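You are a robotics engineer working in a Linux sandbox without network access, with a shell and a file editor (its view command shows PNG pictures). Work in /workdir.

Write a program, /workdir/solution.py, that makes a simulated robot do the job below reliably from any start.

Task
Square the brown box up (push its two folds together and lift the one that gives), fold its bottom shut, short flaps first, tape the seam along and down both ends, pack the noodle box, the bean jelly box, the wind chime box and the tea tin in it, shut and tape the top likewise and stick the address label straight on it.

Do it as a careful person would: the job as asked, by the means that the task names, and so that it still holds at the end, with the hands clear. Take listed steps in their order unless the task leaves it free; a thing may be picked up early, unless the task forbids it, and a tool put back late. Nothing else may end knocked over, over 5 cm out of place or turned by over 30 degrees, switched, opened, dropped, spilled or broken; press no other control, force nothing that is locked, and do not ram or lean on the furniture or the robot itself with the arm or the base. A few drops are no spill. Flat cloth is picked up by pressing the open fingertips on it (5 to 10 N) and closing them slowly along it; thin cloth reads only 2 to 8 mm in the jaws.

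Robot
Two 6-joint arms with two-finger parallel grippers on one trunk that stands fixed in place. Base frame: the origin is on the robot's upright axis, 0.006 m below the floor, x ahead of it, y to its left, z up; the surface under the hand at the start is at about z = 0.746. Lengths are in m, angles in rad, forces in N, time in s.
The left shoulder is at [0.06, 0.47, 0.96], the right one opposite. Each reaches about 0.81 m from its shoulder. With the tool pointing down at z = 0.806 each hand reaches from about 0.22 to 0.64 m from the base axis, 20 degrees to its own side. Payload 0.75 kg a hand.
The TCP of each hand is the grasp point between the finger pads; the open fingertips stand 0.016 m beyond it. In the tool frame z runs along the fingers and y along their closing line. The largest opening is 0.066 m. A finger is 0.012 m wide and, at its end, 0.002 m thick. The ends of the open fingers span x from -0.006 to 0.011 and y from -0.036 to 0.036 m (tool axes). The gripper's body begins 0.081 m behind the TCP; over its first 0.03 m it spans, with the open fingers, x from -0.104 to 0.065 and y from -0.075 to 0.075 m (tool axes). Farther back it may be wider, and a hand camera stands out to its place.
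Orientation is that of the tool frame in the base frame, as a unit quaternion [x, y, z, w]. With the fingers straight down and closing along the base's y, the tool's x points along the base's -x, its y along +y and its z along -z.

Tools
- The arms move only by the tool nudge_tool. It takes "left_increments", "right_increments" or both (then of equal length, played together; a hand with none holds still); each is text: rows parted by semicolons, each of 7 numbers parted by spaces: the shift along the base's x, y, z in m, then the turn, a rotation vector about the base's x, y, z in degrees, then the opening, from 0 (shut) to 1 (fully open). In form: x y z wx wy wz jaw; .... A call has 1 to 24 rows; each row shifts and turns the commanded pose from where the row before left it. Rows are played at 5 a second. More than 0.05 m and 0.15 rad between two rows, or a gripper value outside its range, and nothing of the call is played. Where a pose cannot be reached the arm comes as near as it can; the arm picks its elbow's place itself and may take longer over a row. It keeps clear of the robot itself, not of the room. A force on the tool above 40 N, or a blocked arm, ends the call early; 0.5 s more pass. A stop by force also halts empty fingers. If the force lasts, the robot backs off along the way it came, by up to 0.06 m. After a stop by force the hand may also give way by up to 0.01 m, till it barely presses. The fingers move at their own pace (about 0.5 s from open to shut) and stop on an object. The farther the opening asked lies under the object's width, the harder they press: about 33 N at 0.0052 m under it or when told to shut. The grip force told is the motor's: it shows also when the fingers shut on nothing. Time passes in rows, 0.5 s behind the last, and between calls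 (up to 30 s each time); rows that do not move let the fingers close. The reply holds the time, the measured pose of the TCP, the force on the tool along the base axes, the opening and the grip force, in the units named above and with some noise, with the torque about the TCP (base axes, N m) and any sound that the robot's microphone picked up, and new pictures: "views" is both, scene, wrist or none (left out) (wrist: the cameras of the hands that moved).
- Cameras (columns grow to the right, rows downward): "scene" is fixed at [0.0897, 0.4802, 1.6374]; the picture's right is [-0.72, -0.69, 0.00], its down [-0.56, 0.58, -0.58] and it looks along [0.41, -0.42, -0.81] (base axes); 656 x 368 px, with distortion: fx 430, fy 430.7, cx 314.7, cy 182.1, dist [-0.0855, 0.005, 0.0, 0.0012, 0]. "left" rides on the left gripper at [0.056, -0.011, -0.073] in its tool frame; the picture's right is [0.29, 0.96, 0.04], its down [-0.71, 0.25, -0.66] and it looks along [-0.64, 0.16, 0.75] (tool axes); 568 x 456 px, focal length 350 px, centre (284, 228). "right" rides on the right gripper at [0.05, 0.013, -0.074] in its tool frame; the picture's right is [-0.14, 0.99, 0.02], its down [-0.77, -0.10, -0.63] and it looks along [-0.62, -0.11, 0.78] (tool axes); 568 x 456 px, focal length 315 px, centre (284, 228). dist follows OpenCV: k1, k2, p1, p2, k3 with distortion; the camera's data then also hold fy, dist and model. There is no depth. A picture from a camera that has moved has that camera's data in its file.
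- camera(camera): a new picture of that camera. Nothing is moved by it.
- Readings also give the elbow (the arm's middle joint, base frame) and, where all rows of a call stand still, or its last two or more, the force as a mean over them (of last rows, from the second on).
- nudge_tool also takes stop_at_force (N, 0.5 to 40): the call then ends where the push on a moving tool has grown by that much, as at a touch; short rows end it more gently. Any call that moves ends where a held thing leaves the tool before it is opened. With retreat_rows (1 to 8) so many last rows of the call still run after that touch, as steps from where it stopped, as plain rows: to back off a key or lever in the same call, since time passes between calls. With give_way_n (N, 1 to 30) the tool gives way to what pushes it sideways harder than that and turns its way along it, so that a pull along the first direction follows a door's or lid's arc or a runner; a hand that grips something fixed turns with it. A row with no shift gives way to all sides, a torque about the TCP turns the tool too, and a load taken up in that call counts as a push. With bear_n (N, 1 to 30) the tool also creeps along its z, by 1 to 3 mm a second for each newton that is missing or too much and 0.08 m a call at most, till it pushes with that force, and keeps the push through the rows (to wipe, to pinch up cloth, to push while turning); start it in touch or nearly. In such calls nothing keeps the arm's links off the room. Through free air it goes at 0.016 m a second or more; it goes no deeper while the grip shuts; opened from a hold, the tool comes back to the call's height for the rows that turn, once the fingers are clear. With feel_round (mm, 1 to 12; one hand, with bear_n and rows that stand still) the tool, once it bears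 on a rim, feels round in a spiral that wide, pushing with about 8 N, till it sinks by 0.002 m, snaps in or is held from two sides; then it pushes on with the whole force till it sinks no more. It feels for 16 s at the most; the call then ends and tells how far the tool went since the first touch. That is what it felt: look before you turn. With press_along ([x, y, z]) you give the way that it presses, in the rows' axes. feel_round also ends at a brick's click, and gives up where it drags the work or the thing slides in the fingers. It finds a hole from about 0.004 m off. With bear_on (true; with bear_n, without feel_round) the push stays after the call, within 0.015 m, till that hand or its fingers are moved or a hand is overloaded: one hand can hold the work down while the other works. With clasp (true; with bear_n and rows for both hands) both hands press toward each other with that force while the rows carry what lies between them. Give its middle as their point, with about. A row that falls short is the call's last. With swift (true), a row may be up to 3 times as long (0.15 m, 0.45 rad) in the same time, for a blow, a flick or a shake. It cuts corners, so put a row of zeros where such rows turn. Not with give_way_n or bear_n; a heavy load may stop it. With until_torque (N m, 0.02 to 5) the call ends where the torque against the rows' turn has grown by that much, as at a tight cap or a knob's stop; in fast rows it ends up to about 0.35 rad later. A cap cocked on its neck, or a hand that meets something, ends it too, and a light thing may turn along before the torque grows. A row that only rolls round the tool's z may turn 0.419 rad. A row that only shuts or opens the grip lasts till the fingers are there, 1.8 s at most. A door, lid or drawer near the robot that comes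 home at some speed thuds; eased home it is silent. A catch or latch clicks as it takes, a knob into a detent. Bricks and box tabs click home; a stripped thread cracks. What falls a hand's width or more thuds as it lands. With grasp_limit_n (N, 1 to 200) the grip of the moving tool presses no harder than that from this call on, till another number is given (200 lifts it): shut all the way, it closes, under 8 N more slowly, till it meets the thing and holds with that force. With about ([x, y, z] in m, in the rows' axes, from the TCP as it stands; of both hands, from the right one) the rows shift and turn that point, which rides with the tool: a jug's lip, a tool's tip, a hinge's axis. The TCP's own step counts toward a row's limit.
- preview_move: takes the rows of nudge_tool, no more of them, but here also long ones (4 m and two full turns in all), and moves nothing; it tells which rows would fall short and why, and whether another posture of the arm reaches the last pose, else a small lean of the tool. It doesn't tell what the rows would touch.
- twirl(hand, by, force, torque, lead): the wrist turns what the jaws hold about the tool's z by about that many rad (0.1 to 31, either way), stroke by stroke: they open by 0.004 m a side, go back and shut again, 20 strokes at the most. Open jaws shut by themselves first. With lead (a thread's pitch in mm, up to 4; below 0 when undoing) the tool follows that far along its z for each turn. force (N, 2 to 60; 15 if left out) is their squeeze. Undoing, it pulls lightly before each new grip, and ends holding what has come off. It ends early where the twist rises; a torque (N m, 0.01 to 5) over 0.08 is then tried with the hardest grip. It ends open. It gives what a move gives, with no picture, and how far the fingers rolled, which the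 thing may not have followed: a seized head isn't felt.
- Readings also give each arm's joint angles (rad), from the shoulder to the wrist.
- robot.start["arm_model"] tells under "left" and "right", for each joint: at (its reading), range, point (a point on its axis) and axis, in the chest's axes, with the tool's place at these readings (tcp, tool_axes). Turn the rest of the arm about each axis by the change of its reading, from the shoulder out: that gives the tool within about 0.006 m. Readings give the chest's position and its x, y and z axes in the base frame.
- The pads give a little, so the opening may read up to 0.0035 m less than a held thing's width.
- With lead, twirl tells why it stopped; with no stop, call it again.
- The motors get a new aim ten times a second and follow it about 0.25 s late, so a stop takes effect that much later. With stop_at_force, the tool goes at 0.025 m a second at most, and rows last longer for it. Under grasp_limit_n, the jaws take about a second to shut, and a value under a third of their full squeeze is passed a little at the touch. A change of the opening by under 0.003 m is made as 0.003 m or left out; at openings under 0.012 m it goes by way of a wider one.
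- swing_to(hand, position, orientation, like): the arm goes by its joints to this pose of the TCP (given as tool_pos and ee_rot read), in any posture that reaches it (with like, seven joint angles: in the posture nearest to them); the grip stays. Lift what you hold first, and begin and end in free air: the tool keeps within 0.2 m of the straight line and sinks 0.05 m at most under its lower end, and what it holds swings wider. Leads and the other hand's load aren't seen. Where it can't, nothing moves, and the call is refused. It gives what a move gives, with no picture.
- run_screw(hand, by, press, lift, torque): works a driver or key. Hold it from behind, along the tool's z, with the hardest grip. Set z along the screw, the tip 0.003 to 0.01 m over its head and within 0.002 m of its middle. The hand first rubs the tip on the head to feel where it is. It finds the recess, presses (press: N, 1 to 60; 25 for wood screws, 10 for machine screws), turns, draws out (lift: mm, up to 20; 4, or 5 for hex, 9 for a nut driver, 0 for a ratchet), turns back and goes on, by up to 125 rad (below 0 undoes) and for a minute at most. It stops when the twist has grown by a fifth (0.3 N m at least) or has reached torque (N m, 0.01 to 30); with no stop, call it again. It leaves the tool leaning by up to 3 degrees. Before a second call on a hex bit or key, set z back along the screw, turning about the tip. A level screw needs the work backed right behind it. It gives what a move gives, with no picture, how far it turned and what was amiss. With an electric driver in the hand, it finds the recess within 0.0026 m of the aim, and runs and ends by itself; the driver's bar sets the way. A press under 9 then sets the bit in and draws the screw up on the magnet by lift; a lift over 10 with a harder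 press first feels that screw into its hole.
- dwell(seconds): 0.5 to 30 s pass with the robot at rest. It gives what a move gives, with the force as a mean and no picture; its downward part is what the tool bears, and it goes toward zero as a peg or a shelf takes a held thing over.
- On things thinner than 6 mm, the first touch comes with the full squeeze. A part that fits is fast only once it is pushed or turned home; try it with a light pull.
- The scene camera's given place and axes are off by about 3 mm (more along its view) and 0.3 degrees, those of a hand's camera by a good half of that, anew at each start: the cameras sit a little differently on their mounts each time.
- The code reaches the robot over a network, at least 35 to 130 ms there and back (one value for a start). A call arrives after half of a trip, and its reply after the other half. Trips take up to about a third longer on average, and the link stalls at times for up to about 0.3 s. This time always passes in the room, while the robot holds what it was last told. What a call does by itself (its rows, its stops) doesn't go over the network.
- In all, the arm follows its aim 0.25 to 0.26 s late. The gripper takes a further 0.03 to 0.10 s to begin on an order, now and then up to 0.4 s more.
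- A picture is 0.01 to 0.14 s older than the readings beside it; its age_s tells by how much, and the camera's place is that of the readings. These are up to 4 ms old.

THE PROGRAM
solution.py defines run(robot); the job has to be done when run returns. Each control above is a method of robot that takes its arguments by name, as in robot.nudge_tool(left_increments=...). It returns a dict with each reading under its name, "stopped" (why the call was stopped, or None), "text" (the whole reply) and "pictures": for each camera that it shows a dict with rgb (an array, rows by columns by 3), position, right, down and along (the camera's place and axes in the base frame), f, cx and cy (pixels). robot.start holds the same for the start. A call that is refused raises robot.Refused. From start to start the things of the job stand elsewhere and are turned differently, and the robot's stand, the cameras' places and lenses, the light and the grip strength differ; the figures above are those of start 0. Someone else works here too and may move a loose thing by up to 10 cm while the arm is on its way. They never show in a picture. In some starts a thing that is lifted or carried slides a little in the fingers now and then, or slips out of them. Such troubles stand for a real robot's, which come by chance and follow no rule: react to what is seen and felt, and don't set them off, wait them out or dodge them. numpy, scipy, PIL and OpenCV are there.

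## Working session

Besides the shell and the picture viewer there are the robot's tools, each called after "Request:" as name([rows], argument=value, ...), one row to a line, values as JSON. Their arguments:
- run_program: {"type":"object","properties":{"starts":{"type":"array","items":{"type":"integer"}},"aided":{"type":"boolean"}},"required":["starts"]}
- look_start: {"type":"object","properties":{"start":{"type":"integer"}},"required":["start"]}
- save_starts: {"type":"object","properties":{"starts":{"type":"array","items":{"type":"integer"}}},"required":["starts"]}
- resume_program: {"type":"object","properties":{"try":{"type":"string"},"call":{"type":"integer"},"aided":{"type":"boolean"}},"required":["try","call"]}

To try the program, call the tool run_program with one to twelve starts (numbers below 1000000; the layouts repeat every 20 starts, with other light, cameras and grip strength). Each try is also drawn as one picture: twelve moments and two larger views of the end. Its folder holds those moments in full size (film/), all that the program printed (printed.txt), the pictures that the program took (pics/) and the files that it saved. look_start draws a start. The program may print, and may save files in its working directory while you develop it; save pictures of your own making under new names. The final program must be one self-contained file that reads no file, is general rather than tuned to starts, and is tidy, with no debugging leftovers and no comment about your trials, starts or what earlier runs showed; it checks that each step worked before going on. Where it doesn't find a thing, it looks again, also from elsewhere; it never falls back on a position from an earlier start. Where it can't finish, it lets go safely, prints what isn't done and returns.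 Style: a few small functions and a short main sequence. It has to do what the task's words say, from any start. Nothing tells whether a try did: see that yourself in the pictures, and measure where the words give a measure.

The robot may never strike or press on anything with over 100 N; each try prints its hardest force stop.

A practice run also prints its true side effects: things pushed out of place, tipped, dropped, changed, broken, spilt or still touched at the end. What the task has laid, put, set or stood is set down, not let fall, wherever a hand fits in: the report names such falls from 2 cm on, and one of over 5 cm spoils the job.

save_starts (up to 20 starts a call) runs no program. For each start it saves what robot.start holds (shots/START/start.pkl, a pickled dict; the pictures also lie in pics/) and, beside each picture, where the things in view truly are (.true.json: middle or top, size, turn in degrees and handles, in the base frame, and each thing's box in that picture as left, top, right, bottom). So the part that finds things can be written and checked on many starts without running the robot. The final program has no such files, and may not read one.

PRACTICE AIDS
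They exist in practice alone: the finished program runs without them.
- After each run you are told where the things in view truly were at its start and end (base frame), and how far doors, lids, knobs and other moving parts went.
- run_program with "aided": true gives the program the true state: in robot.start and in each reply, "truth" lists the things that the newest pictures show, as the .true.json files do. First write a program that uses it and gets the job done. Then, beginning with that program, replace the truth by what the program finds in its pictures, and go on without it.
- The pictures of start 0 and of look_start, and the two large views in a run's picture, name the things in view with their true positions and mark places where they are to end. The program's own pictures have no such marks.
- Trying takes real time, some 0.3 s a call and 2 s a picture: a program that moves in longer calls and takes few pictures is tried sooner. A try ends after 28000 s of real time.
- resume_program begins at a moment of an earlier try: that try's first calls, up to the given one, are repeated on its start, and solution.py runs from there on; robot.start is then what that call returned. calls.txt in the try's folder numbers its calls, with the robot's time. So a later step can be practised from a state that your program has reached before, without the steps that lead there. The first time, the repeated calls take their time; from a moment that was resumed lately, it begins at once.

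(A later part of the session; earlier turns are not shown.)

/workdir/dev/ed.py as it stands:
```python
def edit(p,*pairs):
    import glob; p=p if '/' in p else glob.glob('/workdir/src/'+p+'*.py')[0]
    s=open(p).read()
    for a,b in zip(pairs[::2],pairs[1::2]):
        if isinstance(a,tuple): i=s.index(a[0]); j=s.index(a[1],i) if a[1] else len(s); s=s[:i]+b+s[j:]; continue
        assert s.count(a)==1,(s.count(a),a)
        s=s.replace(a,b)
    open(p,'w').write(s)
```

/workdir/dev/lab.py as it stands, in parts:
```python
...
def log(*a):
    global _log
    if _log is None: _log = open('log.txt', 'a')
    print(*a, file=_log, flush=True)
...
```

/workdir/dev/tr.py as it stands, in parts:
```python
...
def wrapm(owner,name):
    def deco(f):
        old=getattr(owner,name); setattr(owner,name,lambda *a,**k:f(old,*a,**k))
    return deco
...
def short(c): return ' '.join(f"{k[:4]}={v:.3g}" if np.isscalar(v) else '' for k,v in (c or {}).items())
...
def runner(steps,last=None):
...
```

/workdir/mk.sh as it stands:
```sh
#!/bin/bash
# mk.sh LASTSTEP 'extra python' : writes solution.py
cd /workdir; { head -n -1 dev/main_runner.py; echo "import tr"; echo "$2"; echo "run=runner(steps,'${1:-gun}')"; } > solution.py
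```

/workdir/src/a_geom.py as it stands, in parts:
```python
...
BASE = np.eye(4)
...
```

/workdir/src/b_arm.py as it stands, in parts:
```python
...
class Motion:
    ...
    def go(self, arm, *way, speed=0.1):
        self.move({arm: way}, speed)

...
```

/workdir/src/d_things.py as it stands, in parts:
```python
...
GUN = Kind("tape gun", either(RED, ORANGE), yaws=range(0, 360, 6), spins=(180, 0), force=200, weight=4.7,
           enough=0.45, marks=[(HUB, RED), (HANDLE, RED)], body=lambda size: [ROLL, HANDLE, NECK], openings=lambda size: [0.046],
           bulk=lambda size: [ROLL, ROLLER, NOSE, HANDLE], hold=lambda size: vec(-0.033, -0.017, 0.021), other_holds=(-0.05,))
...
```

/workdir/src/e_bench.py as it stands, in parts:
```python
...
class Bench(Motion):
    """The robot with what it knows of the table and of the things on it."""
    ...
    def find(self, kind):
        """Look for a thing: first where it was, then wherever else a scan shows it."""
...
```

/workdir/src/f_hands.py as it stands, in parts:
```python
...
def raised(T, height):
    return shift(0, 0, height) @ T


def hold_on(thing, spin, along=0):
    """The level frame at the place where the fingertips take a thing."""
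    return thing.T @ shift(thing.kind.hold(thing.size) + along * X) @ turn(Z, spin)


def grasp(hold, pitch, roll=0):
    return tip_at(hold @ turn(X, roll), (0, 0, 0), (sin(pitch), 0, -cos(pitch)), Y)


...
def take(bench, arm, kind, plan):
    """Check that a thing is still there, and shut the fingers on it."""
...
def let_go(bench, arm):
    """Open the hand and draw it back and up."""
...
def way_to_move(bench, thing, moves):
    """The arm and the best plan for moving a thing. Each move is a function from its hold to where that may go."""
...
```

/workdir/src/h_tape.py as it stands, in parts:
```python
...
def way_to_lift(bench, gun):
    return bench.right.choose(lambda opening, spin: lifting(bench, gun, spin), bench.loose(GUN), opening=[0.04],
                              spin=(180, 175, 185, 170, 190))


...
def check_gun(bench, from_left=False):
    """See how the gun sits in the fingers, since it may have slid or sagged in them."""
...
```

```bash
cd /workdir && cat dev/tr.py | cut -c1-220; cat dev/main_runner.py | cut -c1-200; cat build.sh; diff -r src old/src_193 && echo src same; grep -l "in hand" runs/1[5-9]*/printed.txt | tail -12
```

```text
"""Wraps the program's functions so that they log against the truth."""
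import sys,time; sys.path.insert(0,'/workdir/dev')
import lab; from lab import *
TRUE={'noodle box':('noodle box',90,180),'bean jelly box':('bean jelly box',90,180),'wind chime box':('wind chime box',0,90),'tea tin':('tea tin',0,1e-3),'tape gun':('red tape gun',0,360),'address label':('address label'
def wrapm(owner,name):
    def deco(f):
        old=getattr(owner,name); setattr(owner,name,lambda *a,**k:f(old,*a,**k))
    return deco
def off(b,t):
    n,dy,per=TRUE[t.kind.name]; tr=b.robot.truth.get(n)
    return f"{n.split()[-2]} {np.r_[(t.T[:2,3]-tr['centre'][:2])*1e3,wrap(yaw_of(t.T)-tr['yaw']-dy,per)].round().astype(int)}" if tr else n
def short(c): return ' '.join(f"{k[:4]}={v:.3g}" if np.isscalar(v) else '' for k,v in (c or {}).items())
LAST={}
lab.print=lambda *a,**k: print(*a,**k) if k else log('  >',*[np.round(x,4) if isinstance(x,(float,np.ndarray)) else x for x in a])
@wrapm(lab,'fit')
def _(old,views,blocks_of,guess,doubt,colour,hidden,*a,**k):
    r=old(views,blocks_of,guess,doubt,colour,hidden,*a,**k); LAST.setdefault('fits',[]).append((r,views,blocks_of(r.values),hidden)); return r
def keep(b,tag):
    F=LAST.pop('fits',[])
    if F: r,views,blocks,hidden=max(F,key=lambda f:f[0].share); dump((r,[strip(v) for v in views],blocks,b),'fit_%03d_%s.pkl'%(b.robot.n,tag))
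    return [int(f[0].share*100) for f in F]
def strip(v):
    w=View.__new__(View); w.__dict__={k:x for k,x in v.__dict__.items() if k not in('rgb','tint','lightness')}; return w
@wrapm(Bench,'locate')
def _(old,b,kind,views,near=None,**k):
    LAST.pop('fits',0); t,s=old(b,kind,views,near,**k); log('  locate',off(b,t),'%.2f'%s,'near' if near else '')
    if near or s<.6: keep(b,kind.name.split()[-2])
    return t,s
@wrapm(Bench,'calibrate')
def _(old,b,views):
    r=old(b,views); from data import true_flatbox
    if b.robot.truth: log('  cal',((r.values[:4]-true_flatbox(b.robot.truth))*(1e3,1e3,1e3,1)).round(1),'%.2f'%r.share)
    dump(([strip(v) for v in views],b,b.robot.truth),'scan.pkl'); keep(b,'cal'); return r
@wrapm(Bench,'find_box')
def _(old,b,*a,**k):
    LAST.pop('fits',0); before=b.box
    try: return old(b,*a,**k)
    finally:
        s=f"  box {keep(b,'box')} moved {((b.box.T-before.T)[:2,3]*1e3).round()} {wrap(yaw_of(b.box.T)-yaw_of(before.T)):.0f} c={b.box.corner:.0f} {b.box.upper.round().astype(int)}"
        if b.robot.truth:
            T,c=true_box(b.robot); s+=f" err {((b.box.T-T)[:3,3]*1e3).round()} {wrap(yaw_of(b.box.T)-yaw_of(T),180):.1f} "+flaps_txt(b.robot.truth)
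        log(s)
def flaps_txt(T):
    g=lambda n:'%.0f'%T[n]['now'] if n in T else '?'
    return 'c='+g('brown box left wall')+''.join(f" {e[0]}["+' '.join(g(f'brown box {w} {e} flap') for w in('right','back','left','front'))+']' for e in('bottom','top'))
@wrapm(Motion,'call')
def _(old,m,control,arms=(),**k):
    try: return old(m,control,arms,**k)
    except Trouble as e: log('  !',m.robot.n,str(e)[:150]); raise
PERSIST=True
def logged(step,b):
    try: step(b)
    except Trouble as e: log('RETRY',b.robot.n,repr(e)[:100],'>'.join(f'{x.name}:{x.lineno}' for x in traceback.extract_tb(e.__traceback__) if '/src/' in x.filename)); raise
@wrapm(lab,'tape_seam')
def _(old,b):
    save(b,'shut2' if b.box.lower.min()>45 else 'shut1'); old(b)
@wrapm(lab,'overbend')
def _(old,b,*a):
    save(b,'pushed'); return old(b,*a)
def runner(steps,last=None):
    @guard
    def run(robot):
        if robot.start['clock']<.01:
            spy=Spy(robot); spy.truth={t['name']:t for t in robot.start.get('truth',[])}; b=Bench(spy); todo=list(steps)
        else:
            b,name=load(robot); name=dict(pushed='lay',long='shut1',see='bottom',flip='turn2').get(name,name)
            if name in('shut1','shut2'):
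                name='bottom' if name=='shut1' else 'top'; first=[lab.tape_seam]
                persist(b,partial(logged,lambda b:(first.pop() if first else steps[name])(b))); save(b,name)
                if name==last: return
            todo=list(steps)[list(steps).index(name)+1:]
        for name in todo:
            persist(b,partial(logged,steps[name])) if PERSIST else steps[name](b)
            save(b,name)
            if name=='gun': withdraw(b)
            if name==last: break
    return run
@wrapm(Bench,'reach')
def _(old,b,arm,plan):
    if plan.cost>float(os.environ.get('MIN',.7)) or VERBOSE and plan.cost and plan.way and len(plan.way)>1: log(f'  plan {arm.name} {plan.cost:.2f}',short(plan.choice),why(b,arm,plan))
    return old(b,arm,plan)
VERBOSE=False
def why(b,arm,plan):
    if plan.q is None or not plan.way or plan.cost<.3: return ''
    Q=list(itertools.accumulate(plan.way[1:], lambda near, T: arm.ik(T, near), initial=plan.q)); k=int(np.argmax([arm.strain(q) for q in Q]))
    G=[clearance(arm.hand_points(T,plan.opening),b.room()+[k for k in b.loose() if min(k.gaps(np.array([apply(W,TIP[:3,3]) for W in plan.way])))>0]) for T in plan.way]
    C=[clearance(apply(T,(lambda p:p[p[:,2]<-.03])(hand_skin(round(plan.opening,3)))),b.carton()) for T in plan.way]
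    return f"(card {min(C)*1e3:.0f}@{np.argmin(C)} strain {arm.strain(Q[k]):.2f}@{k}/{len(Q)} d={norm(arm.links(Q[k])[1]-arm.shoulder):.3f} q={Q[k].round(1)}; gap {min(G)*1e3:.0f}@{np.argmin(G)})"
@wrapm(Bench,'refine')
def _(old,b,thing,views,*a):
    if a: LAST.pop('fits',0)
    t,s=old(b,thing,views,*a)
    if a: log('  close',off(b,t),'z%.0f'%((t.T[2,3]-b.robot.truth.get(TRUE[t.kind.name][0],{}).get('foot_top_z',[0])[0])*1e3),keep(b,'close'),'change',((t.T-thing.T)[:2,3]*1e3).round(1))
    return t,s
@wrapm(lab,'slide_gun')
def _(old,b,points):
    T=b.things[GUN].T; log('  slide gun'); old(b,points); log('  by',(b.things[GUN].T-T)[:2,3])
@wrapm(lab,'set_aside')
def _(old,b,k,*r):
    log('  aside' if r else '  bring',k.name[:9],b.things[k].T[:2,3].round(2)); old(b,k,*r); log('  to',b.things[k].T[:2,3].round(2))
@wrapm(lab,'check_gun')
def _(old,b,**k):
    LAST.pop('fits',0)
    try: old(b,**k)
    finally:
        if 'fits' in LAST:
            r=max((f[0] for f in LAST['fits']),key=lambda r:r.share); log('  hold',keep(b,'hold'),(r.values*([1e3]*3+[57.3]*3)).round(1))
TRACE={}   # every, cams, upto: split slow moves and log after each part
def tipof(a,T=BASE): return (apply(inv(T)@a.at,TIP[:3,3])*1e3).round().astype(int)
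@wrapm(Motion,'move')
def _(old,m,ways,speed=.1):
    n=len(next(iter(ways.values())))
    if not TRACE or speed>=.1: return old(m,ways,speed)
    k=TRACE.get('every',1)
    for i in range(0,n,k):
        old(m,{a:w[i:i+k] for a,w in ways.items()},speed); r=m.call('dwell',seconds=.5)
        T,c=true_box(m.robot,TRACE.get('cams',('scene',)))
        if 'show' in TRACE: log(f'   {min(i+k,n)}/{n} #{m.robot.n}',TRACE['show'](m,T,c,r))
        else: log(f'   {min(i+k,n)}/{n} #{m.robot.n}',flaps_txt(m.robot.truth),T[:3,3].round(3),'%.0f'%yaw_of(T),T[2,:3].round(2),*[f"{a.name[0]}{err(a).round().astype(int)}{np.round(r[a.name+'_contact_force']).astype(in
        TRACE['upto']=TRACE.get('upto',99)-1
        if TRACE['upto']<=0: raise Trouble('trace over')
def show_tape(m,T,c,r):
    T=T@turn(X,180*(T[2,2]<0)); R=m.right; t=m.robot.truth['red tape gun']; H=R.at@inv(grasp(hold_on(Thing(GUN,BASE,GUN.size),180),0)); v=np.subtract(t['centre'],t['handles'][0])@H[:3,:3]
    tw=np.degrees(np.arctan2(v[1],v[0]))-9.5; dr=np.degrees(v[2]/.095); G=pose(t['centre'],H[:3,:3])@turn(Y,-dr)@turn(Z,tw); P=apply(inv(T)@G,ROLLER.T[:3,3]-(0,0,.029))
    M=apply(inv(m.box.T)@R.at@R.held.T,ROLLER.T[:3,3]); sl=apply(inv(H),apply(G,GUN.hold(0)-(0,0,.029))+(m.box.T-T)[:3,3])-GUN.hold(0)
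    I=lambda v:np.round(np.multiply(v,1e3)).astype(int)
    return f"rol {I(P-(0,0,TOP))} mod {I(M-P)} slid {I(sl)} tw {tw:.0f} dr {dr:.0f} tilt {t['tilt']} w {R.width*1e3:.1f} sq {R.squeeze:.0f} tq {np.dot(r['right_torque'],R.at[:3,2]):.2f} box {I((inv(m.box.T)@T)[:3,3])} {w
class Done(Exception): pass
def until_prepared(f):
    def step(b):
        old=lab.prepare
        def new(*a,**k): old(*a,**k); raise Done
        lab.prepare=new
        try: f(b)
        except Done: pass
        finally: lab.prepare=old
    return step
def show_fold(m,T,c,r):
    I=lambda v:np.round(np.multiply(v,1e3),1); z=m.robot.truth['noodle box']['foot_top_z'][0]; F=apply(T,[s*vec(.115+.08*cos(c),.08*sin(c),0) for s in(-1,1)]); G=turn(Z,-yaw_of(T))[:3,:3]
    return f"c={c:.1f} fold {F[0,:2].round(3)} z {I(F[:,2]-z)} tips-fold "+' '.join(f"{I(G@(apply(a.at,(-.002,0,.016))-f))} e{err(a).round()}" for a,f in zip(m.arms,F))+f" F {[round(r[a.name+'_contact_force'][1]) for a i
Motion.heard=[]; Bench.gun_place=None; Bench.gun_home=BASE; Arm.busy=False; Arm.held=None
@wrapm(lab,'label_error')
def _(old,b,place,slope):
    LAST.pop('fits',0); E=BASE
    try: E=old(b,place,slope); return E
    finally:
        s=f"  label {keep(b,'label')} {(E[:2,3]*1e3).round()} {yaw_of(E):.1f}"
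        if b.robot.truth:
            T,c=true_box(b.robot); T=T@turn(X,180*(T[2,2]<0)); t=b.robot.truth['address label']
            s+=f" true {(apply(inv(T@LABEL_PLACE),t['centre'])*1e3).round()} {wrap(t['yaw']-yaw_of(T@LABEL_PLACE)):.1f} tilt {t['tilt']} {t['foot_top_z']}"
        log(s)
def after_prepare(nth=1,**opts):
    old=lab.prepare; n=[0]
    def new(*a,**k):
        TRACE.clear(); r=old(*a,**k); n[0]+=1
        if n[0]>=nth: TRACE.update(opts)
        return r
    lab.prepare=new
@wrapm(Arm,'route')
def _(old,a,q,blocks,tight=False):
    if tight: log('  tight',a.name,'>'.join(x.name for x in traceback.extract_stack() if '/src/' in x.filename and 'b_arm' not in x.filename and x.name not in('reach','persist')))
    return old(a,q,blocks,tight)
@wrapm(lab,'note_gun_moved')
def _(old,b):
    old(b); log('  gun home',(b.gun_home[:2,3]*1e3).round(),'%.0f'%yaw_of(b.gun_home))
@wrapm(Bench,'locate_leaning')
def _(old,b,near,views):
    t,s=old(b,near,views); log('  leaning',t.kind.name,apply(t.T,(0,0,.029)).round(3),'yaw %.0f tilt %.0f share %.2f'%(yaw_of(t.T),np.degrees(np.arccos(t.T[2,2])),s),thing(b.robot,TRUE[t.kind.name][0])); return t,s
@wrapm(Arm,'carry')
def _(old,a,thing=None):
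    old(a,thing)
    if thing and sys._getframe(2).f_code.co_name=='take': log('  width %+.1f'%((a.width-np.ptp(a.cargo[-1].corners[:,1]))*1e3))
def trace_gun():
    """Log the gun's true seat in the hand all through lifting and putting down."""
    def show(m,tag):
        R=m.right
        if not (R.held and R.held.kind is GUN) or R.width<.005: return
        m.robot.camera(camera='right'); t=m.robot.fresh.get('red tape gun')
        if not t: return log('   ',tag,'unseen')
        H=R.at@inv(grasp(hold_on(Thing(GUN,BASE,GUN.size),180),0)); v=np.subtract(t['centre'],t['handles'][0])@H[:3,:3]
        dr=np.degrees(np.arctan2(-v[2],v[0])); tw=np.degrees(np.arcsin(v[1]/norm(v)))-9.5; G=pose(t['centre'],H[:3,:3])@turn(Y,dr)@turn(Z,tw)@shift(0,0,-.029)
        P=apply(inv(m.table)@G,ROLLER.T[:3,3]); sl=apply(inv(G),(R.at@TIP)[:3,3])-GUN.hold(0)
        log(f"    {tag} #{m.robot.n} tool {np.degrees(np.arccos(-R.at[2,2])):.0f} sag {dr:.0f} tw {tw:.0f} grip {(sl[[0,2]]*1e3).round().astype(int)} nose {(P[[0,2]]*1e3).round().astype(int)} F {R.force:.0f} sq {R.squeez
    def inside(): return {'put_gun','take_gun'}&{x.name for x in traceback.extract_stack()[-7:]}
    @wrapm(Motion,'play')
    def _(old,m,paths,**k):
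        names=[x.name for x in traceback.extract_stack()]
        R=m.right
        if k or list(paths)!=[R] or not R.held or 'transfer' in names or not({'put_gun','take_gun'}&set(names)): return old(m,paths,**k)
        P=paths[R]
        for c in np.array_split(np.arange(len(P)),(len(P)+7)//8 if 'reach' not in names else 1):
            old(m,{R:[P[i] for i in c]}); show(m,('put ' if 'put_gun' in names else 'take ')+('T' if 'travel' in names else 'g'))
def drop_in_put(keep=3):
    @wrapm(Motion,'go')
    def _(old,m,arm,*way,**k):
        if sys._getframe(2).f_code.co_name=='put_gun' and len(way)>3:
            old(m,arm,*way[:keep],**k); m.grip([arm],.04); m.grip([arm],0); arm.lose_track(); raise Missed('test')
        return old(m,arm,*way,**k)
import sys; sys.path.insert(0,'/workdir/dev')
from tr import *
steps=dict(zip('survey lay square stand short turn bottom fetch swivel side upright turn2 spread noodles jelly chime tin top fetch2 label gun'.split(),sum(JOB.values(),[])))
run=runner(steps,'label')
#!/bin/bash
# the real, self-contained program
cd /workdir; cat src/*.py | grep -v '^ *print(\("\|np\)' > solution.py; python3 -c "import ast;ast.parse(open('solution.py').read())"; wc -l solution.py
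src same
runs/188_start314/printed.txt
runs/198_start402/printed.txt
```

```bash
cd /workdir && python3 - <<'EOF'
import sys; sys.path.insert(0,'/workdir/dev')
from ed import edit
edit('d', """    other_holds = (0,)  # how far along it may be taken where its usual hold is hard to get at
""", """    other_holds = (0,)  # how far along it may be taken where its usual hold is hard to get at
    run_in = 0  # from how far along the fingers come down, so as not to catch on a part that stands beside the hold
""", "force=200, weight=4.7,\n", "force=200, weight=4.7, run_in=-0.012,\n")
edit('f', "    bench.go(arm, raised(T, 0.032), speed=0.05)\n",
 "    bench.go(arm, raised(grasp(hold_on(seen, spin, along + kind.run_in), pitch, roll), 0.032), speed=0.05)\n")
EOF
cat > solution.py <<'EOF'
import sys; sys.path.insert(0,'/workdir/dev')
from tr import *
import tr
@tr.wrapm(Motion,'grip')
def _(old,m,arms,opening,*a):
    R=m.right
    if opening==0: log('   arrive',((R.at-R.aim)[:3,3]*1e3).round(1),'F %.0f'%R.force)
    old(m,arms,opening,*a)
def trial(b):
    for mode in ('slide','lift'):
        for r in (0,-.012):
            GUN.run_in=r; gun=b.find(GUN)
            arm,plan=way_to_move(b,gun,[BASE.dot]) if mode=='slide' else (b.right,way_to_lift(b,gun))
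            log('TRY',mode,r,short(plan.choice))
            try:
                take(b,arm,GUN,plan)
                if mode=='lift': lab.check_gun(b)
            except Trouble as e: log('   fail',e)
            b.gun_place=None; let_go(b,arm)
run=runner(dict(survey=Bench.survey,trial=trial),'trial')
EOF
diff -r src old/src_193
```

```text
diff -r src/d_things.py old/src_193/d_things.py
74d73
<     run_in = 0  # from how far along the fingers come down, so as not to catch on a part that stands beside the hold
142c141
< GUN = Kind("tape gun", either(RED, ORANGE), yaws=range(0, 360, 6), spins=(180, 0), force=200, weight=4.7, run_in=-0.012,
---
> GUN = Kind("tape gun", either(RED, ORANGE), yaws=range(0, 360, 6), spins=(180, 0), force=200, weight=4.7,
diff -r src/f_hands.py old/src_193/f_hands.py
62c62
<     bench.go(arm, raised(grasp(hold_on(seen, spin, along + kind.run_in), pitch, roll), 0.032), speed=0.05)
---
>     bench.go(arm, raised(T, 0.032), speed=0.05)
```

Request:
run_program(starts=[402,405,407,401,413], aided=true)

```text
start 402: the program ran to its end; ended at 243 s after 158 calls; force stops 0; side effects: none; picture: runs/199_start402/film.png
truly, at the start (base frame, m): noodle box middle [0.429, 0.162, 0.75], turned -95.0 degrees; brown box inside top [0.446, 0.001, 0.817], turned -111.0 degrees; bean jelly box middle [0.382, 0.294, 0.749], turned 29.0 degrees; wind chime box middle [0.638, 0.335, 0.762], turned 141.0 degrees; tea tin middle [0.292, -0.268, 0.768], turned -104.0 degrees; address label middle [0.606, 0.189, 0.808], turned -100.0 degrees; brown box back bottom flap middle [0.345, -0.132, 0.745], turned to 0.0 degrees (shut 90.0, open 0.0); brown box back wall middle [0.431, -0.164, 0.745], turned to 178.0 degrees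 (shut 90.0, open 0.0); brown box left bottom flap middle [0.418, 0.049, 0.742], turned to 0.0 degrees (shut 90.0, open 0.0); brown box front bottom flap middle [0.402, 0.017, 0.735], turned to 0.0 degrees (shut 90.0, open 0.0); brown box back top flap middle [0.516, -0.197, 0.745], turned to 0.0 degrees (shut 90.0, open 0.0); label feeder middle [0.631, 0.185, 0.771], turned -100.0 degrees; brown box left wall middle [0.5, 0.018, 0.742], turned to 2.0 degrees (shut 90.0, open 0.0)
truly, at the end (base frame, m): brown box middle [0.487, -0.015, 0.735], turned -111.0 degrees; noodle box middle [0.429, 0.162, 0.75], turned -95.0 degrees; brown box inside top [0.446, 0.001, 0.817], turned -111.0 degrees; bean jelly box middle [0.382, 0.294, 0.749], turned 29.0 degrees; wind chime box middle [0.638, 0.335, 0.762], turned 141.0 degrees; tea tin middle [0.292, -0.268, 0.768], turned -104.0 degrees; address label middle [0.606, 0.189, 0.808], turned -100.0 degrees; red tape gun middle [0.512, -0.434, 0.762], turned -31.0 degrees; brown box right top flap middle [0.5, -0.228, 0.738], turned to -0.0 degrees (shut 90.0, open 0.0); brown box back top flap middle [0.516, -0.197, 0.745], turned to 0.0 degrees (shut 90.0, open 0.0); recycling crate middle [0.545, -0.662, 0.766], turned -97.0 degrees; brown box right wall middle [0.418, -0.197, 0.738], turned to 2.0 degrees (shut 90.0, open 0.0); brown box back wall middle [0.431, -0.164, 0.745], turned to 178.0 degrees (shut 90.0, open 0.0); brown box right bottom flap middle [0.337, -0.166, 0.738], turned to -0.0 degrees (shut 90.0, open 0.0); brown box back bottom flap middle [0.345, -0.132, 0.745], turned to 0.0 degrees (shut 90.0, open 0.0); brown box front top flap middle [0.573, -0.047, 0.735], turned to 0.0 degrees (shut 90.0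, open 0.0)
truly, parts that move: brown box back bottom flap turns from 90 (shut) to 0 (open) degrees: 0 at the start, 0 to 0 on the way, 0 at the end; brown box back wall turns from 90 (shut) to 0 (open) degrees: 178 at the start, 178 to 178 on the way, 178 at the end; brown box left bottom flap turns from 90 (shut) to 0 (open) degrees: 0 at the start, 0 to 0 on the way, 0 at the end; brown box front bottom flap turns from 90 (shut) to 0 (open) degrees: 0 at the start, 0 to 0 on the way, 0 at the end; brown box back top flap turns from 90 (shut) to 0 (open) degrees: 0 at the start, 0 to 0 on the way, 0 at the end; brown box left wall turns from 90 (shut) to 0 (open) degrees: 2 at the start, 2 to 2 on the way, 2 at the end; brown box left top flap turns from 90 (shut) to 0 (open) degrees: 0 at the start, 0 to 0 on the way, 0 at the end; brown box front top flap turns from 90 (shut) to 0 (open) degrees: 0 at the start, 0 to 0 on the way, 0 at the end

start 405: the program ran to its end; ended at 238 s after 158 calls; force stops 0; side effects: none; picture: runs/199_start405/film.png
truly, at the start (base frame, m): noodle box middle [0.458, 0.28, 0.758], turned 175.0 degrees; brown box inside top [0.329, -0.039, 0.826], turned -70.0 degrees; bean jelly box middle [0.356, 0.148, 0.757], turned -86.0 degrees; wind chime box middle [0.318, 0.316, 0.768], turned -117.0 degrees; tea tin middle [0.279, -0.338, 0.776], turned -95.0 degrees; address label middle [0.564, 0.249, 0.818], turned -120.0 degrees; brown box back bottom flap middle [0.34, -0.205, 0.754], turned to 0.0 degrees (shut 90.0, open 0.0); brown box front bottom flap middle [0.285, -0.055, 0.744], turned to 0.0 degrees (shut 90.0, open 0.0); brown box back wall middle [0.426, -0.174, 0.754], turned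 to 178.0 degrees (shut 90.0, open 0.0); brown box left bottom flap middle [0.277, -0.021, 0.751], turned to 0.0 degrees (shut 90.0, open 0.0); brown box left wall middle [0.359, 0.009, 0.751], turned to 2.0 degrees (shut 90.0, open 0.0); brown box right bottom flap middle [0.356, -0.237, 0.747], turned to -0.0 degrees (shut 90.0, open 0.0); brown box back top flap middle [0.512, -0.143, 0.754], turned to 0.0 degrees (shut 90.0, open 0.0); brown box front top flap middle [0.457, 0.007, 0.744], turned to 0.0 degrees (shut 90.0, open 0.0); brown box left top flap middle [0.441, 0.039, 0.751], turned to 0.0 degrees (shut 90.0, open 0.0); label feeder middle [0.586, 0.236, 0.78], turned -120.0 degrees
truly, at the end (base frame, m): brown box middle [0.371, -0.024, 0.744], turned -70.0 degrees; noodle box middle [0.458, 0.28, 0.758], turned 175.0 degrees; brown box inside top [0.329, -0.039, 0.826], turned -70.0 degrees; bean jelly box middle [0.356, 0.148, 0.757], turned -86.0 degrees; wind chime box middle [0.318, 0.316, 0.768], turned -117.0 degrees; tea tin middle [0.279, -0.338, 0.776], turned -95.0 degrees; address label middle [0.564, 0.249, 0.818], turned -120.0 degrees; red tape gun middle [0.5, -0.365, 0.771], turned 49.0 degrees; brown box right wall middle [0.438, -0.207, 0.747], turned to 2.0 degrees (shut 90.0, open 0.0); brown box right bottom flap middle [0.356, -0.237, 0.747], turned to -0.0 degrees (shut 90.0, open 0.0); brown box back wall middle [0.426, -0.174, 0.754], turned to 178.0 degrees (shut 90.0, open 0.0); brown box back bottom flap middle [0.34, -0.205, 0.754], turned to 0.0 degrees (shut 90.0, open 0.0); recycling crate middle [0.552, -0.658, 0.775], turned -93.0 degrees; brown box back top flap middle [0.512, -0.143, 0.754], turned to 0.0 degrees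 (shut 90.0, open 0.0); box leaflet middle [0.8, -0.198, 0.875], turned -91.0 degrees; magazine bundle middle [0.512, 0.474, 0.759], turned -85.0 degrees
truly, parts that move: brown box back bottom flap turns from 90 (shut) to 0 (open) degrees: 0 at the start, 0 to 0 on the way, 0 at the end; brown box front bottom flap turns from 90 (shut) to 0 (open) degrees: 0 at the start, 0 to 0 on the way, 0 at the end; brown box back wall turns from 90 (shut) to 0 (open) degrees: 178 at the start, 178 to 178 on the way, 178 at the end; brown box left bottom flap turns from 90 (shut) to 0 (open) degrees: 0 at the start, 0 to 0 on the way, 0 at the end; brown box left wall turns from 90 (shut) to 0 (open) degrees: 2 at the start, 2 to 2 on the way, 2 at the end; brown box right bottom flap turns from 90 (shut) to 0 (open) degrees: -0 at the start, -0 to -0 on the way, -0 at the end; brown box back top flap turns from 90 (shut) to 0 (open) degrees: 0 at the start, 0 to 0 on the way, 0 at the end; brown box front top flap turns from 90 (shut) to 0 (open) degrees: 0 at the start, 0 to 0 on the way, 0 at the end

start 407: the program ran to its end; ended at 221 s after 157 calls; force stops 0; side effects: none; picture: runs/199_start407/film.png
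truly, at the start (base frame, m): brown box middle [0.408, 0.0, 0.734], turned -92.0 degrees; noodle box middle [0.359, 0.19, 0.747], turned -71.0 degrees; brown box inside top [0.363, 0.002, 0.815], turned -92.0 degrees; bean jelly box middle [0.491, 0.348, 0.746], turned 104.0 degrees; wind chime box middle [0.297, 0.438, 0.758], turned -158.0 degrees; tea tin middle [0.269, -0.338, 0.766], turned -99.0 degrees; address label middle [0.567, 0.223, 0.807], turned -92.0 degrees; brown box back bottom flap middle [0.31, -0.156, 0.743], turned to 0.0 degrees (shut 90.0, open 0.0); brown box front bottom flap middle [0.317, 0.003, 0.734], turned to 0.0 degrees (shut 90.0, open 0.0); brown box left bottom flap middle [0.322, 0.038, 0.74], turned to 0.0 degrees (shut 90.0, open 0.0); brown box back wall middle [0.401, -0.16, 0.743], turned to 178.0 degrees (shut 90.0, open 0.0); brown box left wall middle [0.409, 0.035, 0.74], turned to 2.0 degrees (shut 90.0, open 0.0); brown box back top flap middle [0.493, -0.164, 0.743], turned to 0.0 degrees (shut 90.0, open 0.0); brown box front top flap middle [0.499, -0.004, 0.734], turned to 0.0 degrees (shut 90.0, open 0.0); brown box left top flap middle [0.497, 0.031, 0.74], turned to 0.0 degrees (shut 90.0, open 0.0); label feeder middle [0.593, 0.222, 0.769], turned -92.0 degrees
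truly, at the end (base frame, m): noodle box middle [0.359, 0.19, 0.747], turned -71.0 degrees; brown box inside top [0.363, 0.002, 0.815], turned -92.0 degrees; bean jelly box middle [0.491, 0.348, 0.746], turned 104.0 degrees; wind chime box middle [0.297, 0.438, 0.758], turned -158.0 degrees; tea tin middle [0.269, -0.338, 0.766], turned -99.0 degrees; address label middle [0.567, 0.223, 0.807], turned -92.0 degrees; red tape gun middle [0.438, -0.418, 0.761], turned -6.0 degrees; brown box right wall middle [0.4, -0.195, 0.736], turned to 2.0 degrees (shut 90.0, open 0.0); brown box right top flap middle [0.487, -0.199, 0.736], turned to -0.0 degrees (shut 90.0, open 0.0); recycling crate middle [0.546, -0.647, 0.766], turned -92.0 degrees; brown box back wall middle [0.401, -0.16, 0.743], turned to 178.0 degrees (shut 90.0, open 0.0); brown box back top flap middle [0.493, -0.164, 0.743], turned to 0.0 degrees (shut 90.0, open 0.0); brown box back bottom flap middle [0.31, -0.156, 0.743], turned to 0.0 degrees (shut 90.0, open 0.0); magazine bundle middle [0.509, 0.488, 0.75], turned -93.0 degrees
truly, parts that move: brown box back bottom flap turns from 90 (shut) to 0 (open) degrees: 0 at the start, 0 to 0 on the way, 0 at the end; brown box front bottom flap turns from 90 (shut) to 0 (open) degrees: 0 at the start, 0 to 0 on the way, 0 at the end; brown box left bottom flap turns from 90 (shut) to 0 (open) degrees: 0 at the start, 0 to 0 on the way, 0 at the end; brown box back wall turns from 90 (shut) to 0 (open) degrees: 178 at the start, 178 to 178 on the way, 178 at the end; brown box left wall turns from 90 (shut) to 0 (open) degrees: 2 at the start, 2 to 2 on the way, 2 at the end; brown box back top flap turns from 90 (shut) to 0 (open) degrees: 0 at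 the start, 0 to 0 on the way, 0 at the end; brown box front top flap turns from 90 (shut) to 0 (open) degrees: 0 at the start, 0 to 0 on the way, 0 at the end; brown box left top flap turns from 90 (shut) to 0 (open) degrees: 0 at the start, 0 to 0 on the way, 0 at the end

start 401: the program ran to its end; ended at 247 s after 163 calls; force stops 0; side effects: none; picture: runs/199_start401/film.png
truly, at the start (base frame, m): brown box middle [0.499, 0.057, 0.747], turned -86.0 degrees; noodle box middle [0.493, 0.346, 0.76], turned 167.0 degrees; brown box inside top [0.454, 0.054, 0.828], turned -86.0 degrees; bean jelly box middle [0.432, 0.219, 0.759], turned -113.0 degrees; wind chime box middle [0.355, 0.475, 0.771], turned -110.0 degrees; tea tin middle [0.43, -0.266, 0.778], turned -92.0 degrees; address label middle [0.63, 0.298, 0.82], turned -86.0 degrees; brown box front bottom flap middle [0.407, 0.05, 0.747], turned to 0.0 degrees (shut 90.0, open 0.0); brown box back bottom flap middle [0.42, -0.109, 0.756], turned to 0.0 degrees (shut 90.0, open 0.0); brown box left bottom flap middle [0.409, 0.086, 0.753], turned to 0.0 degrees (shut 90.0, open 0.0); brown box back wall middle [0.511, -0.102, 0.756], turned to 178.0 degrees (shut 90.0, open 0.0); brown box left wall middle [0.496, 0.092, 0.753], turned to 2.0 degrees (shut 90.0, open 0.0); brown box front top flap middle [0.59, 0.064, 0.747], turned to 0.0 degrees (shut 90.0, open 0.0); brown box back top flap middle [0.602, -0.095, 0.756], turned to 0.0 degrees (shut 90.0, open 0.0); brown box left top flap middle [0.583, 0.099, 0.753], turned to 0.0 degrees (shut 90.0, open 0.0); magazine bundle middle [0.526, 0.564, 0.763], turned -86.0 degrees
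truly, at the end (base frame, m): noodle box middle [0.493, 0.346, 0.76], turned 167.0 degrees; brown box inside top [0.454, 0.054, 0.828], turned -86.0 degrees; bean jelly box middle [0.432, 0.219, 0.759], turned -113.0 degrees; wind chime box middle [0.355, 0.475, 0.771], turned -110.0 degrees; tea tin middle [0.43, -0.266, 0.778], turned -92.0 degrees; address label middle [0.63, 0.298, 0.82], turned -86.0 degrees; red tape gun middle [0.559, -0.362, 0.774], turned 47.0 degrees; recycling crate middle [0.712, -0.568, 0.778], turned -86.0 degrees; brown box back wall middle [0.511, -0.102, 0.756], turned to 178.0 degrees (shut 90.0, open 0.0); brown box back top flap middle [0.602, -0.095, 0.756], turned to 0.0 degrees (shut 90.0, open 0.0); brown box back bottom flap middle [0.42, -0.109, 0.756], turned to 0.0 degrees (shut 90.0, open 0.0); magazine bundle middle [0.526, 0.564, 0.763], turned -86.0 degrees
truly, parts that move: brown box front bottom flap turns from 90 (shut) to 0 (open) degrees: 0 at the start, 0 to 0 on the way, 0 at the end; brown box back bottom flap turns from 90 (shut) to 0 (open) degrees: 0 at the start, 0 to 0 on the way, 0 at the end; brown box left bottom flap turns from 90 (shut) to 0 (open) degrees: 0 at the start, 0 to 0 on the way, 0 at the end; brown box back wall turns from 90 (shut) to 0 (open) degrees: 178 at the start, 178 to 178 on the way, 178 at the end; brown box left wall turns from 90 (shut) to 0 (open) degrees: 2 at the start, 2 to 2 on the way, 2 at the end; brown box front top flap turns from 90 (shut) to 0 (open) degrees: 0 at the start, 0 to 0 on the way, 0 at the end; brown box back top flap turns from 90 (shut) to 0 (open) degrees: 0 at the start, 0 to 0 on the way, 0 at the end; brown box left top flap turns from 90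 (shut) to 0 (open) degrees: 0 at the start, 0 to 0 on the way, 0 at the end

start 413: the program ran to its end; ended at 237 s after 160 calls; force stops 0; side effects: none; picture: runs/199_start413/film.png
truly, at the start (base frame, m): brown box middle [0.468, 0.025, 0.744], turned -97.0 degrees; noodle box middle [0.418, 0.201, 0.758], turned -89.0 degrees; brown box inside top [0.424, 0.031, 0.825], turned -97.0 degrees; bean jelly box middle [0.373, 0.325, 0.757], turned 100.0 degrees; wind chime box middle [0.406, 0.411, 0.769], turned -87.0 degrees; tea tin middle [0.316, -0.291, 0.778], turned -101.0 degrees; address label middle [0.596, 0.258, 0.817], turned -75.0 degrees; brown box back bottom flap middle [0.357, -0.122, 0.753], turned to 0.0 degrees (shut 90.0, open 0.0); brown box front bottom flap middle [0.377, 0.037, 0.744], turned to 0.0 degrees (shut 90.0, open 0.0); brown box back wall middle [0.447, -0.134, 0.753], turned to 178.0 degrees (shut 90.0, open 0.0); brown box left bottom flap middle [0.386, 0.071, 0.75], turned to 0.0 degrees (shut 90.0, open 0.0); brown box left wall middle [0.473, 0.06, 0.75], turned to 2.0 degrees (shut 90.0, open 0.0); brown box back top flap middle [0.538, -0.145, 0.753], turned to 0.0 degrees (shut 90.0, open 0.0); brown box front top flap middle [0.559, 0.013, 0.744], turned to 0.0 degrees (shut 90.0, open 0.0); brown box left top flap middle [0.559, 0.048, 0.75], turned to 0.0 degrees (shut 90.0, open 0.0); label feeder middle [0.621, 0.264, 0.779], turned -75.0 degrees
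truly, at the end (base frame, m): noodle box middle [0.418, 0.201, 0.758], turned -89.0 degrees; brown box inside top [0.424, 0.031, 0.825], turned -97.0 degrees; bean jelly box middle [0.373, 0.325, 0.757], turned 100.0 degrees; wind chime box middle [0.406, 0.411, 0.769], turned -87.0 degrees; tea tin middle [0.316, -0.291, 0.778], turned -101.0 degrees; address label middle [0.596, 0.258, 0.817], turned -75.0 degrees; red tape gun middle [0.5, -0.376, 0.771], turned -20.0 degrees; brown box right top flap middle [0.53, -0.18, 0.747], turned to -0.0 degrees (shut 90.0, open 0.0); brown box right wall middle [0.443, -0.169, 0.747], turned to 2.0 degrees (shut 90.0, open 0.0); brown box back wall middle [0.447, -0.134, 0.753], turned to 178.0 degrees (shut 90.0, open 0.0); brown box back top flap middle [0.538, -0.145, 0.753], turned to 0.0 degrees (shut 90.0, open 0.0); brown box right bottom flap middle [0.356, -0.157, 0.747], turned to -0.0 degrees (shut 90.0, open 0.0); recycling crate middle [0.618, -0.593, 0.775], turned -90.0 degrees; brown box back bottom flap middle [0.357, -0.122, 0.753], turned to 0.0 degrees (shut 90.0, open 0.0); magazine bundle middle [0.51, 0.549, 0.758], turned -90.0 degrees; brown box front top flap middle [0.559, 0.013, 0.744], turned to 0.0 degrees (shut 90.0, open 0.0)
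truly, parts that move: brown box back bottom flap turns from 90 (shut) to 0 (open) degrees: 0 at the start, 0 to 0 on the way, 0 at the end; brown box front bottom flap turns from 90 (shut) to 0 (open) degrees: 0 at the start, 0 to 0 on the way, 0 at the end; brown box back wall turns from 90 (shut) to 0 (open) degrees: 178 at the start, 178 to 178 on the way, 178 at the end; brown box left bottom flap turns from 90 (shut) to 0 (open) degrees: 0 at the start, 0 to 0 on the way, 0 at the end; brown box left wall turns from 90 (shut) to 0 (open) degrees: 2 at the start, 2 to 2 on the way, 2 at the end; brown box back top flap turns from 90 (shut) to 0 (open) degrees: 0 at the start, 0 to 0 on the way, 0 at the end; brown box front top flap turns from 90 (shut) to 0 (open) degrees: 0 at the start, 0 to 0 on the way, 0 at the end; brown box left top flap turns from 90 (shut) to 0 (open) degrees: 0 at the start, 0 to 0 on the way, 0 at the end
```

```bash
cd /workdir && cp solution.py dev/exp_runin.py; cp old/solution_193.py solution.py; for d in runs/199_*; do echo "== $d"; grep -E "TRY|arrive|hold|fail|Error|Trace" $d/printed.txt | cut -c1-110; done
```

```text
== runs/199_start401
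== runs/199_start402
== runs/199_start405
== runs/199_start407
== runs/199_start413
```

```bash
cd /workdir; cat lg.sh; ls runs/199_start402 | head -20 | tr '\n' ' '; for d in runs/199_*; do echo "== $d"; cat $d/*log* | grep -E "TRY|arrive|hold|fail|Error|Trace" | cut -c1-110; done
```

```text
f () 
{ 
    tr -s ' ' < runs/$1/log.txt | sed 's/\[ /[/g' | awk '/# [0-9]* heard/{sub(/.*heard: /,""); h=h" "$0; next} {print $0 (h?" <"h">":""); h=""}' | grep -v '^ # ' | cut -c1-${W:-170}
}
f $1
calls.txt film film.png fit_079_cal.pkl fit_079_tape.pkl fit_086_tape.pkl fit_091_close.pkl fit_104_tape.pkl fit_109_close.pkl fit_122_tape.pkl fit_127_close.pkl fit_132_hold.pkl fit_142_tape.pkl fit_147_close.pkl fit_154_hold.pkl log.txt pics printed.txt readings.txt scan.pkl == runs/199_start401
TRY slide 0 open=0.046 spin=180 pitc=0 roll=0 alon=0 
   arrive [ 0.8 -0.  -0.9] F 6
TRY slide -0.012 open=0.046 spin=180 pitc=0 roll=0 alon=0 
   arrive [ 0.7  0.3 -0.1] F 16
TRY lift 0 open=0.04 spin=180
   arrive [-0.2 -1.5  2.3] F 7
  hold [61, 58, 24] [ 0.3 -1.6  0.6  0.5 -1.6  0.2]
TRY lift -0.012 open=0.04 spin=180
   arrive [ 0.5 -0.4  1.1] F 17
  hold [57, 21, 26] [-0.9 -1.5 -0.1  0.3 -1.5  0.1]
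== runs/199_start402
TRY slide 0 open=0.046 spin=180 pitc=0 roll=0 alon=0 
   arrive [0.  0.5 0.2] F 5
TRY slide -0.012 open=0.046 spin=180 pitc=0 roll=0 alon=0 
   arrive [0.7 0.6 0.2] F 12
TRY lift 0 open=0.04 spin=180
   arrive [ 0.2  1.  -0.6] F 7
  hold [53, 49, 29] [ 1.9 -0.6 -4.5  0.1  0.2  0.7]
TRY lift -0.012 open=0.04 spin=180
   arrive [ 0.4 -0.5  0.8] F 12
  hold [55, 54, 35] [-0.  -0.2 -3.  -0.1 -0.1  0.4]
== runs/199_start405
TRY slide 0 open=0.046 spin=180 pitc=0 roll=0 alon=0 
   arrive [-0.3 -0.   0. ] F 7
TRY slide -0.012 open=0.046 spin=180 pitc=0 roll=0 alon=0 
   arrive [ 0.4 -0.5  1.8] F 13
TRY lift 0 open=0.04 spin=180
   arrive [ 0.3 -0.6  2. ] F 5
  hold [57, 45, 28] [-0.7 -0.2  1.2  0.7 -0.7  0.3]
TRY lift -0.012 open=0.04 spin=180
   arrive [ 0.3 -0.4  0.9] F 13
  hold [62, 45, 28] [-0.7 -1.1  0.5  0.8 -0.8  0.4]
== runs/199_start407
TRY slide 0 open=0.046 spin=0 pitc=0 roll=0 alon=0 
   arrive [-1.4 -1.2  0.6] F 6
TRY slide -0.012 open=0.046 spin=0 pitc=0 roll=0 alon=0 
   arrive [-0.4 -0.4  0.7] F 12
TRY lift 0 open=0.04 spin=170
   arrive [-0.9  0.2  1.4] F 7
  hold [62, 23, 20] [ 7.  -0.8 -2.5  0.7  9.  -4.6]
TRY lift -0.012 open=0.04 spin=170
   arrive [ 0.3 -0.1  1.8] F 11
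  hold [63, 23, 22] [ 5.2 -0.8 -1.3  0.5  6.9 -4.5]
== runs/199_start413
TRY slide 0 open=0.046 spin=180 pitc=0 roll=0 alon=0 
   arrive [ 0.2  1.1 -0.8] F 5
TRY slide -0.012 open=0.046 spin=180 pitc=0 roll=0 alon=0 
   arrive [-0.3 -0.1 -0.4] F 13
TRY lift 0 open=0.04 spin=180
   arrive [-0.5 -0.8 -0.8] F 6
  hold [87, 87, 29] [ 0.7 -0.2 -2.4 -0.5  0.1  0.1]
TRY lift -0.012 open=0.04 spin=180
   arrive [ 0.  -0.3 -1. ] F 14
  hold [86, 46, 26] [ 0.1  0.6 -2.6 -0.3  0.3  0.1]
```

```bash
cd /workdir && cmp solution.py old/solution_193.py && echo tested-one && ./mk.sh square "GUN.run_in=0; tr.VERBOSE=True
@tr.wrapm(Motion,'play')
def _(old,m,paths,**k):
    try: old(m,paths,**k)
    finally:
        names=[x.name for x in traceback.extract_stack()]; R=m.right
        if 'slide_gun' in names and 'take' in names and R in paths: log('   at',m.robot.n,(apply(inv(m.things[GUN].T)@R.at,TIP[:3,3])*1e3).round(1),'err',((R.at-R.aim)[:3,3]*1e3).round(1),'F %.0f'%R.force)
@tr.wrapm(lab,'feel_table')
def _(old,*a): raise SystemError('far enough')
tr.PERSIST=False" && cat solution.py | head -5
```

```text
tested-one
import sys; sys.path.insert(0,'/workdir/dev')
from tr import *
steps=dict(zip('survey lay square stand short turn bottom fetch swivel side upright turn2 spread noodles jelly chime tin top fetch2 label gun'.split(),sum(JOB.values(),[])))
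import tr
GUN.run_in=0; tr.VERBOSE=True
```

Request:
run_program(starts=[402], aided=true)

```text
start 402: the program ran to its end; ended at 338 s after 198 calls; force stops 0; side effects: none; picture: runs/200_start402/film.png
truly, at the start (base frame, m): noodle box middle [0.429, 0.162, 0.75], turned -95.0 degrees; brown box inside top [0.446, 0.001, 0.817], turned -111.0 degrees; bean jelly box middle [0.382, 0.294, 0.749], turned 29.0 degrees; wind chime box middle [0.638, 0.335, 0.762], turned 141.0 degrees; tea tin middle [0.292, -0.268, 0.768], turned -104.0 degrees; address label middle [0.606, 0.189, 0.808], turned -100.0 degrees; brown box back bottom flap middle [0.345, -0.132, 0.745], turned to 0.0 degrees (shut 90.0, open 0.0); brown box back wall middle [0.431, -0.164, 0.745], turned to 178.0 degrees (shut 90.0, open 0.0); brown box left bottom flap middle [0.418, 0.049, 0.742], turned to 0.0 degrees (shut 90.0, open 0.0); brown box front bottom flap middle [0.402, 0.017, 0.735], turned to 0.0 degrees (shut 90.0, open 0.0); brown box back top flap middle [0.516, -0.197, 0.745], turned to 0.0 degrees (shut 90.0, open 0.0); label feeder middle [0.631, 0.185, 0.771], turned -100.0 degrees; brown box left wall middle [0.5, 0.018, 0.742], turned to 2.0 degrees (shut 90.0, open 0.0)
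truly, at the end (base frame, m): brown box middle [0.427, -0.1, 0.735], turned -89.0 degrees; noodle box middle [0.496, 0.28, 0.75], turned -7.0 degrees; brown box inside top [0.383, -0.1, 0.817], turned -89.0 degrees; bean jelly box middle [0.382, 0.294, 0.749], turned 29.0 degrees; wind chime box middle [0.638, 0.335, 0.762], turned 141.0 degrees; tea tin middle [0.328, -0.504, 0.768], turned -74.0 degrees; address label middle [0.606, 0.189, 0.808], turned -100.0 degrees; brown box right wall middle [0.43, -0.295, 0.738], turned to 2.0 degrees (shut 90.0, open 0.0); red tape gun middle [0.506, -0.442, 0.762], turned -24.0 degrees; brown box left wall middle [0.427, -0.065, 0.742], turned to 2.0 degrees (shut 90.0, open 0.0); brown box right top flap middle [0.517, -0.293, 0.738], turned to -0.0 degrees (shut 90.0, open 0.0); brown box left bottom flap middle [0.339, -0.066, 0.741], turned to 0.4 degrees (shut 90.0, open 0.0); brown box back wall middle [0.429, -0.26, 0.745], turned to 178.0 degrees (shut 90.0, open 0.0); brown box right bottom flap middle [0.343, -0.296, 0.738], turned to -0.1 degrees (shut 90.0, open 0.0); brown box left top flap middle [0.514, -0.063, 0.742], turned to 0.0 degrees (shut 90.0, open 0.0); brown box back top flap middle [0.521, -0.258, 0.745], turned to 0.0 degrees (shut 90.0, open 0.0)
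truly, parts that move: brown box back bottom flap turns from 90 (shut) to 0 (open) degrees: 0 at the start, 0 to 0.5 on the way, 0.5 at the end; brown box back wall turns from 90 (shut) to 0 (open) degrees: 178 at the start, 178 to 178 on the way, 178 at the end; brown box left bottom flap turns from 90 (shut) to 0 (open) degrees: 0 at the start, 0 to 0.5 on the way, 0.4 at the end; brown box front bottom flap turns from 90 (shut) to 0 (open) degrees: 0 at the start, 0 to 0 on the way, -0 at the end; brown box back top flap turns from 90 (shut) to 0 (open) degrees: 0 at the start, 0 to 0 on the way, 0 at the end; brown box left wall turns from 90 (shut) to 0 (open) degrees: 2 at the start, 2 to 2 on the way, 2 at the end; brown box left top flap turns from 90 (shut) to 0 (open) degrees: 0 at the start, 0 to 0 on the way, 0 at the end; brown box front top flap turns from 90 (shut) to 0 (open) degrees: 0 at the start, 0 to 0 on the way, 0 at the end
```

```bash
cd /workdir && cp solution.py dev/exp_402.py; cp old/solution_193.py solution.py; d=$(ls -t runs | head -1); echo $d; ./lg.sh $d | tail -45; tail -3 ckpt/index.txt
```

```text
200_start402
 locate tape [-6 -3 0] 0.53 
 locate address [-1 -6 -1] 0.84 
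CKPT survey 200_start402 80 t=114
 bring noodle bo [0.43 0.16]
 locate noodle [0 -4 -2] 0.93 near
 plan left 0.05 open=0.066 spin=0 pitc=10 roll=0 alon=0 
 close noodle [0 -4 -2] z2 [93] change [0.5 -0.2]
 width -0.1
 to [0.5 0.28]
CKPT lay 200_start402 104 t=166
 aside tea tin [0.28 -0.27]
 locate tea [-7 0 0] 0.72 near
 plan right 0.04 open=0.0659 spin=0 pitc=0 roll=0 alon=0 
 close tea [-7 0 0] z2 [77] change [0.4 -0.6]
 width -1.1
 ! 119 a move was cut short: stopped in row 12 (right hand): the held thing left the tool; the commanded pose is now the measured one
 aside tea tin [0.29 -0.27]
 locate tea [-6 1 0] 0.82 near
 plan right 0.04 open=0.0655 spin=0 pitc=0 roll=0 alon=0 
 close tea [-5 0 0] z2 [58] change [1.5 -0.3]
 width -1.0
 to [0.32 -0.5 ]
 locate tape [-5 -3 0] 0.42 near
 locate tape [-4 -1 -1] 0.42 near
 locate tape [-6 -4 0] 0.41 near
 close tape [-8 -1 -1] z6 [60] change [-3.6 -0.3]
 leaning tape gun [0.498 -0.444 0.768] yaw -30 tilt 2 share 0.60 {'centre': [0.506, -0.442, 0.762], 'yaw': -29.0, 'tilt': 0, 'handles': [[0.416, -0.411, 0.762]], 'size': 
 slide gun
 plan right 0.03 open=0.046 spin=180 pitc=0 roll=0 alon=0 
 at 165 [-32.5 -13.6 135.2] err [1.2 -1.8 -0.8] F 13
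 at 166 [-33.7 -16.8 65.4] err [-0.8 -1.2 -0.7] F 6
 close tape [-8 -2 -1] z6 [50] change [0.2 -0.7]
 at 169 [-32.7 -17. 52.5] err [-0.2 -0.8 -0.5] F 6
 at 170 [-32.2 -18.8 20.6] err [-0.4 -1.3 -0.4] F 6
 at 171 [-32.4 -19. 19.4] err [-0.6 -1.4 -1.6] F 12
 width +2.4
 locate tape [-5 -2 0] 0.46 near
 gun home [-2. -1.] -6
 by [0.003 -0.001]
 plan left 0.13 open=0.03 bear=50 
 plan right 0.20 open=0.03 bear=50 
 box [92] moved [4. 3.] 0 c=2 [0 0 0 0] err [-5. -3. 1.] -0.7 c=2 b[-0 0 0 -0] t[-0 0 0 0]
 plan left 0.06 open=0.04 alon=-0.015 firs=8 back=0 
 plan right 0.55 open=0 alon=0.015 firs=0 back=0 (card 30@0 strain -0.00@0/24 d=0.401 q=[0.2 0.3 1.9 -0. 1. -1.4]; gap 6@2)
FAIL SystemError('far enough') run:70>run:73>square_up:150><genexpr>:150>push_folds:92><lambda>:7>_:13
trial 199_start401 163 247.3_1.9281_1.0435_8.6820
survey 200_start402 80 113.5_1.9241_0.9365_5.7990
lay 200_start402 104 166.5_1.6640_0.9406_5.0690
```

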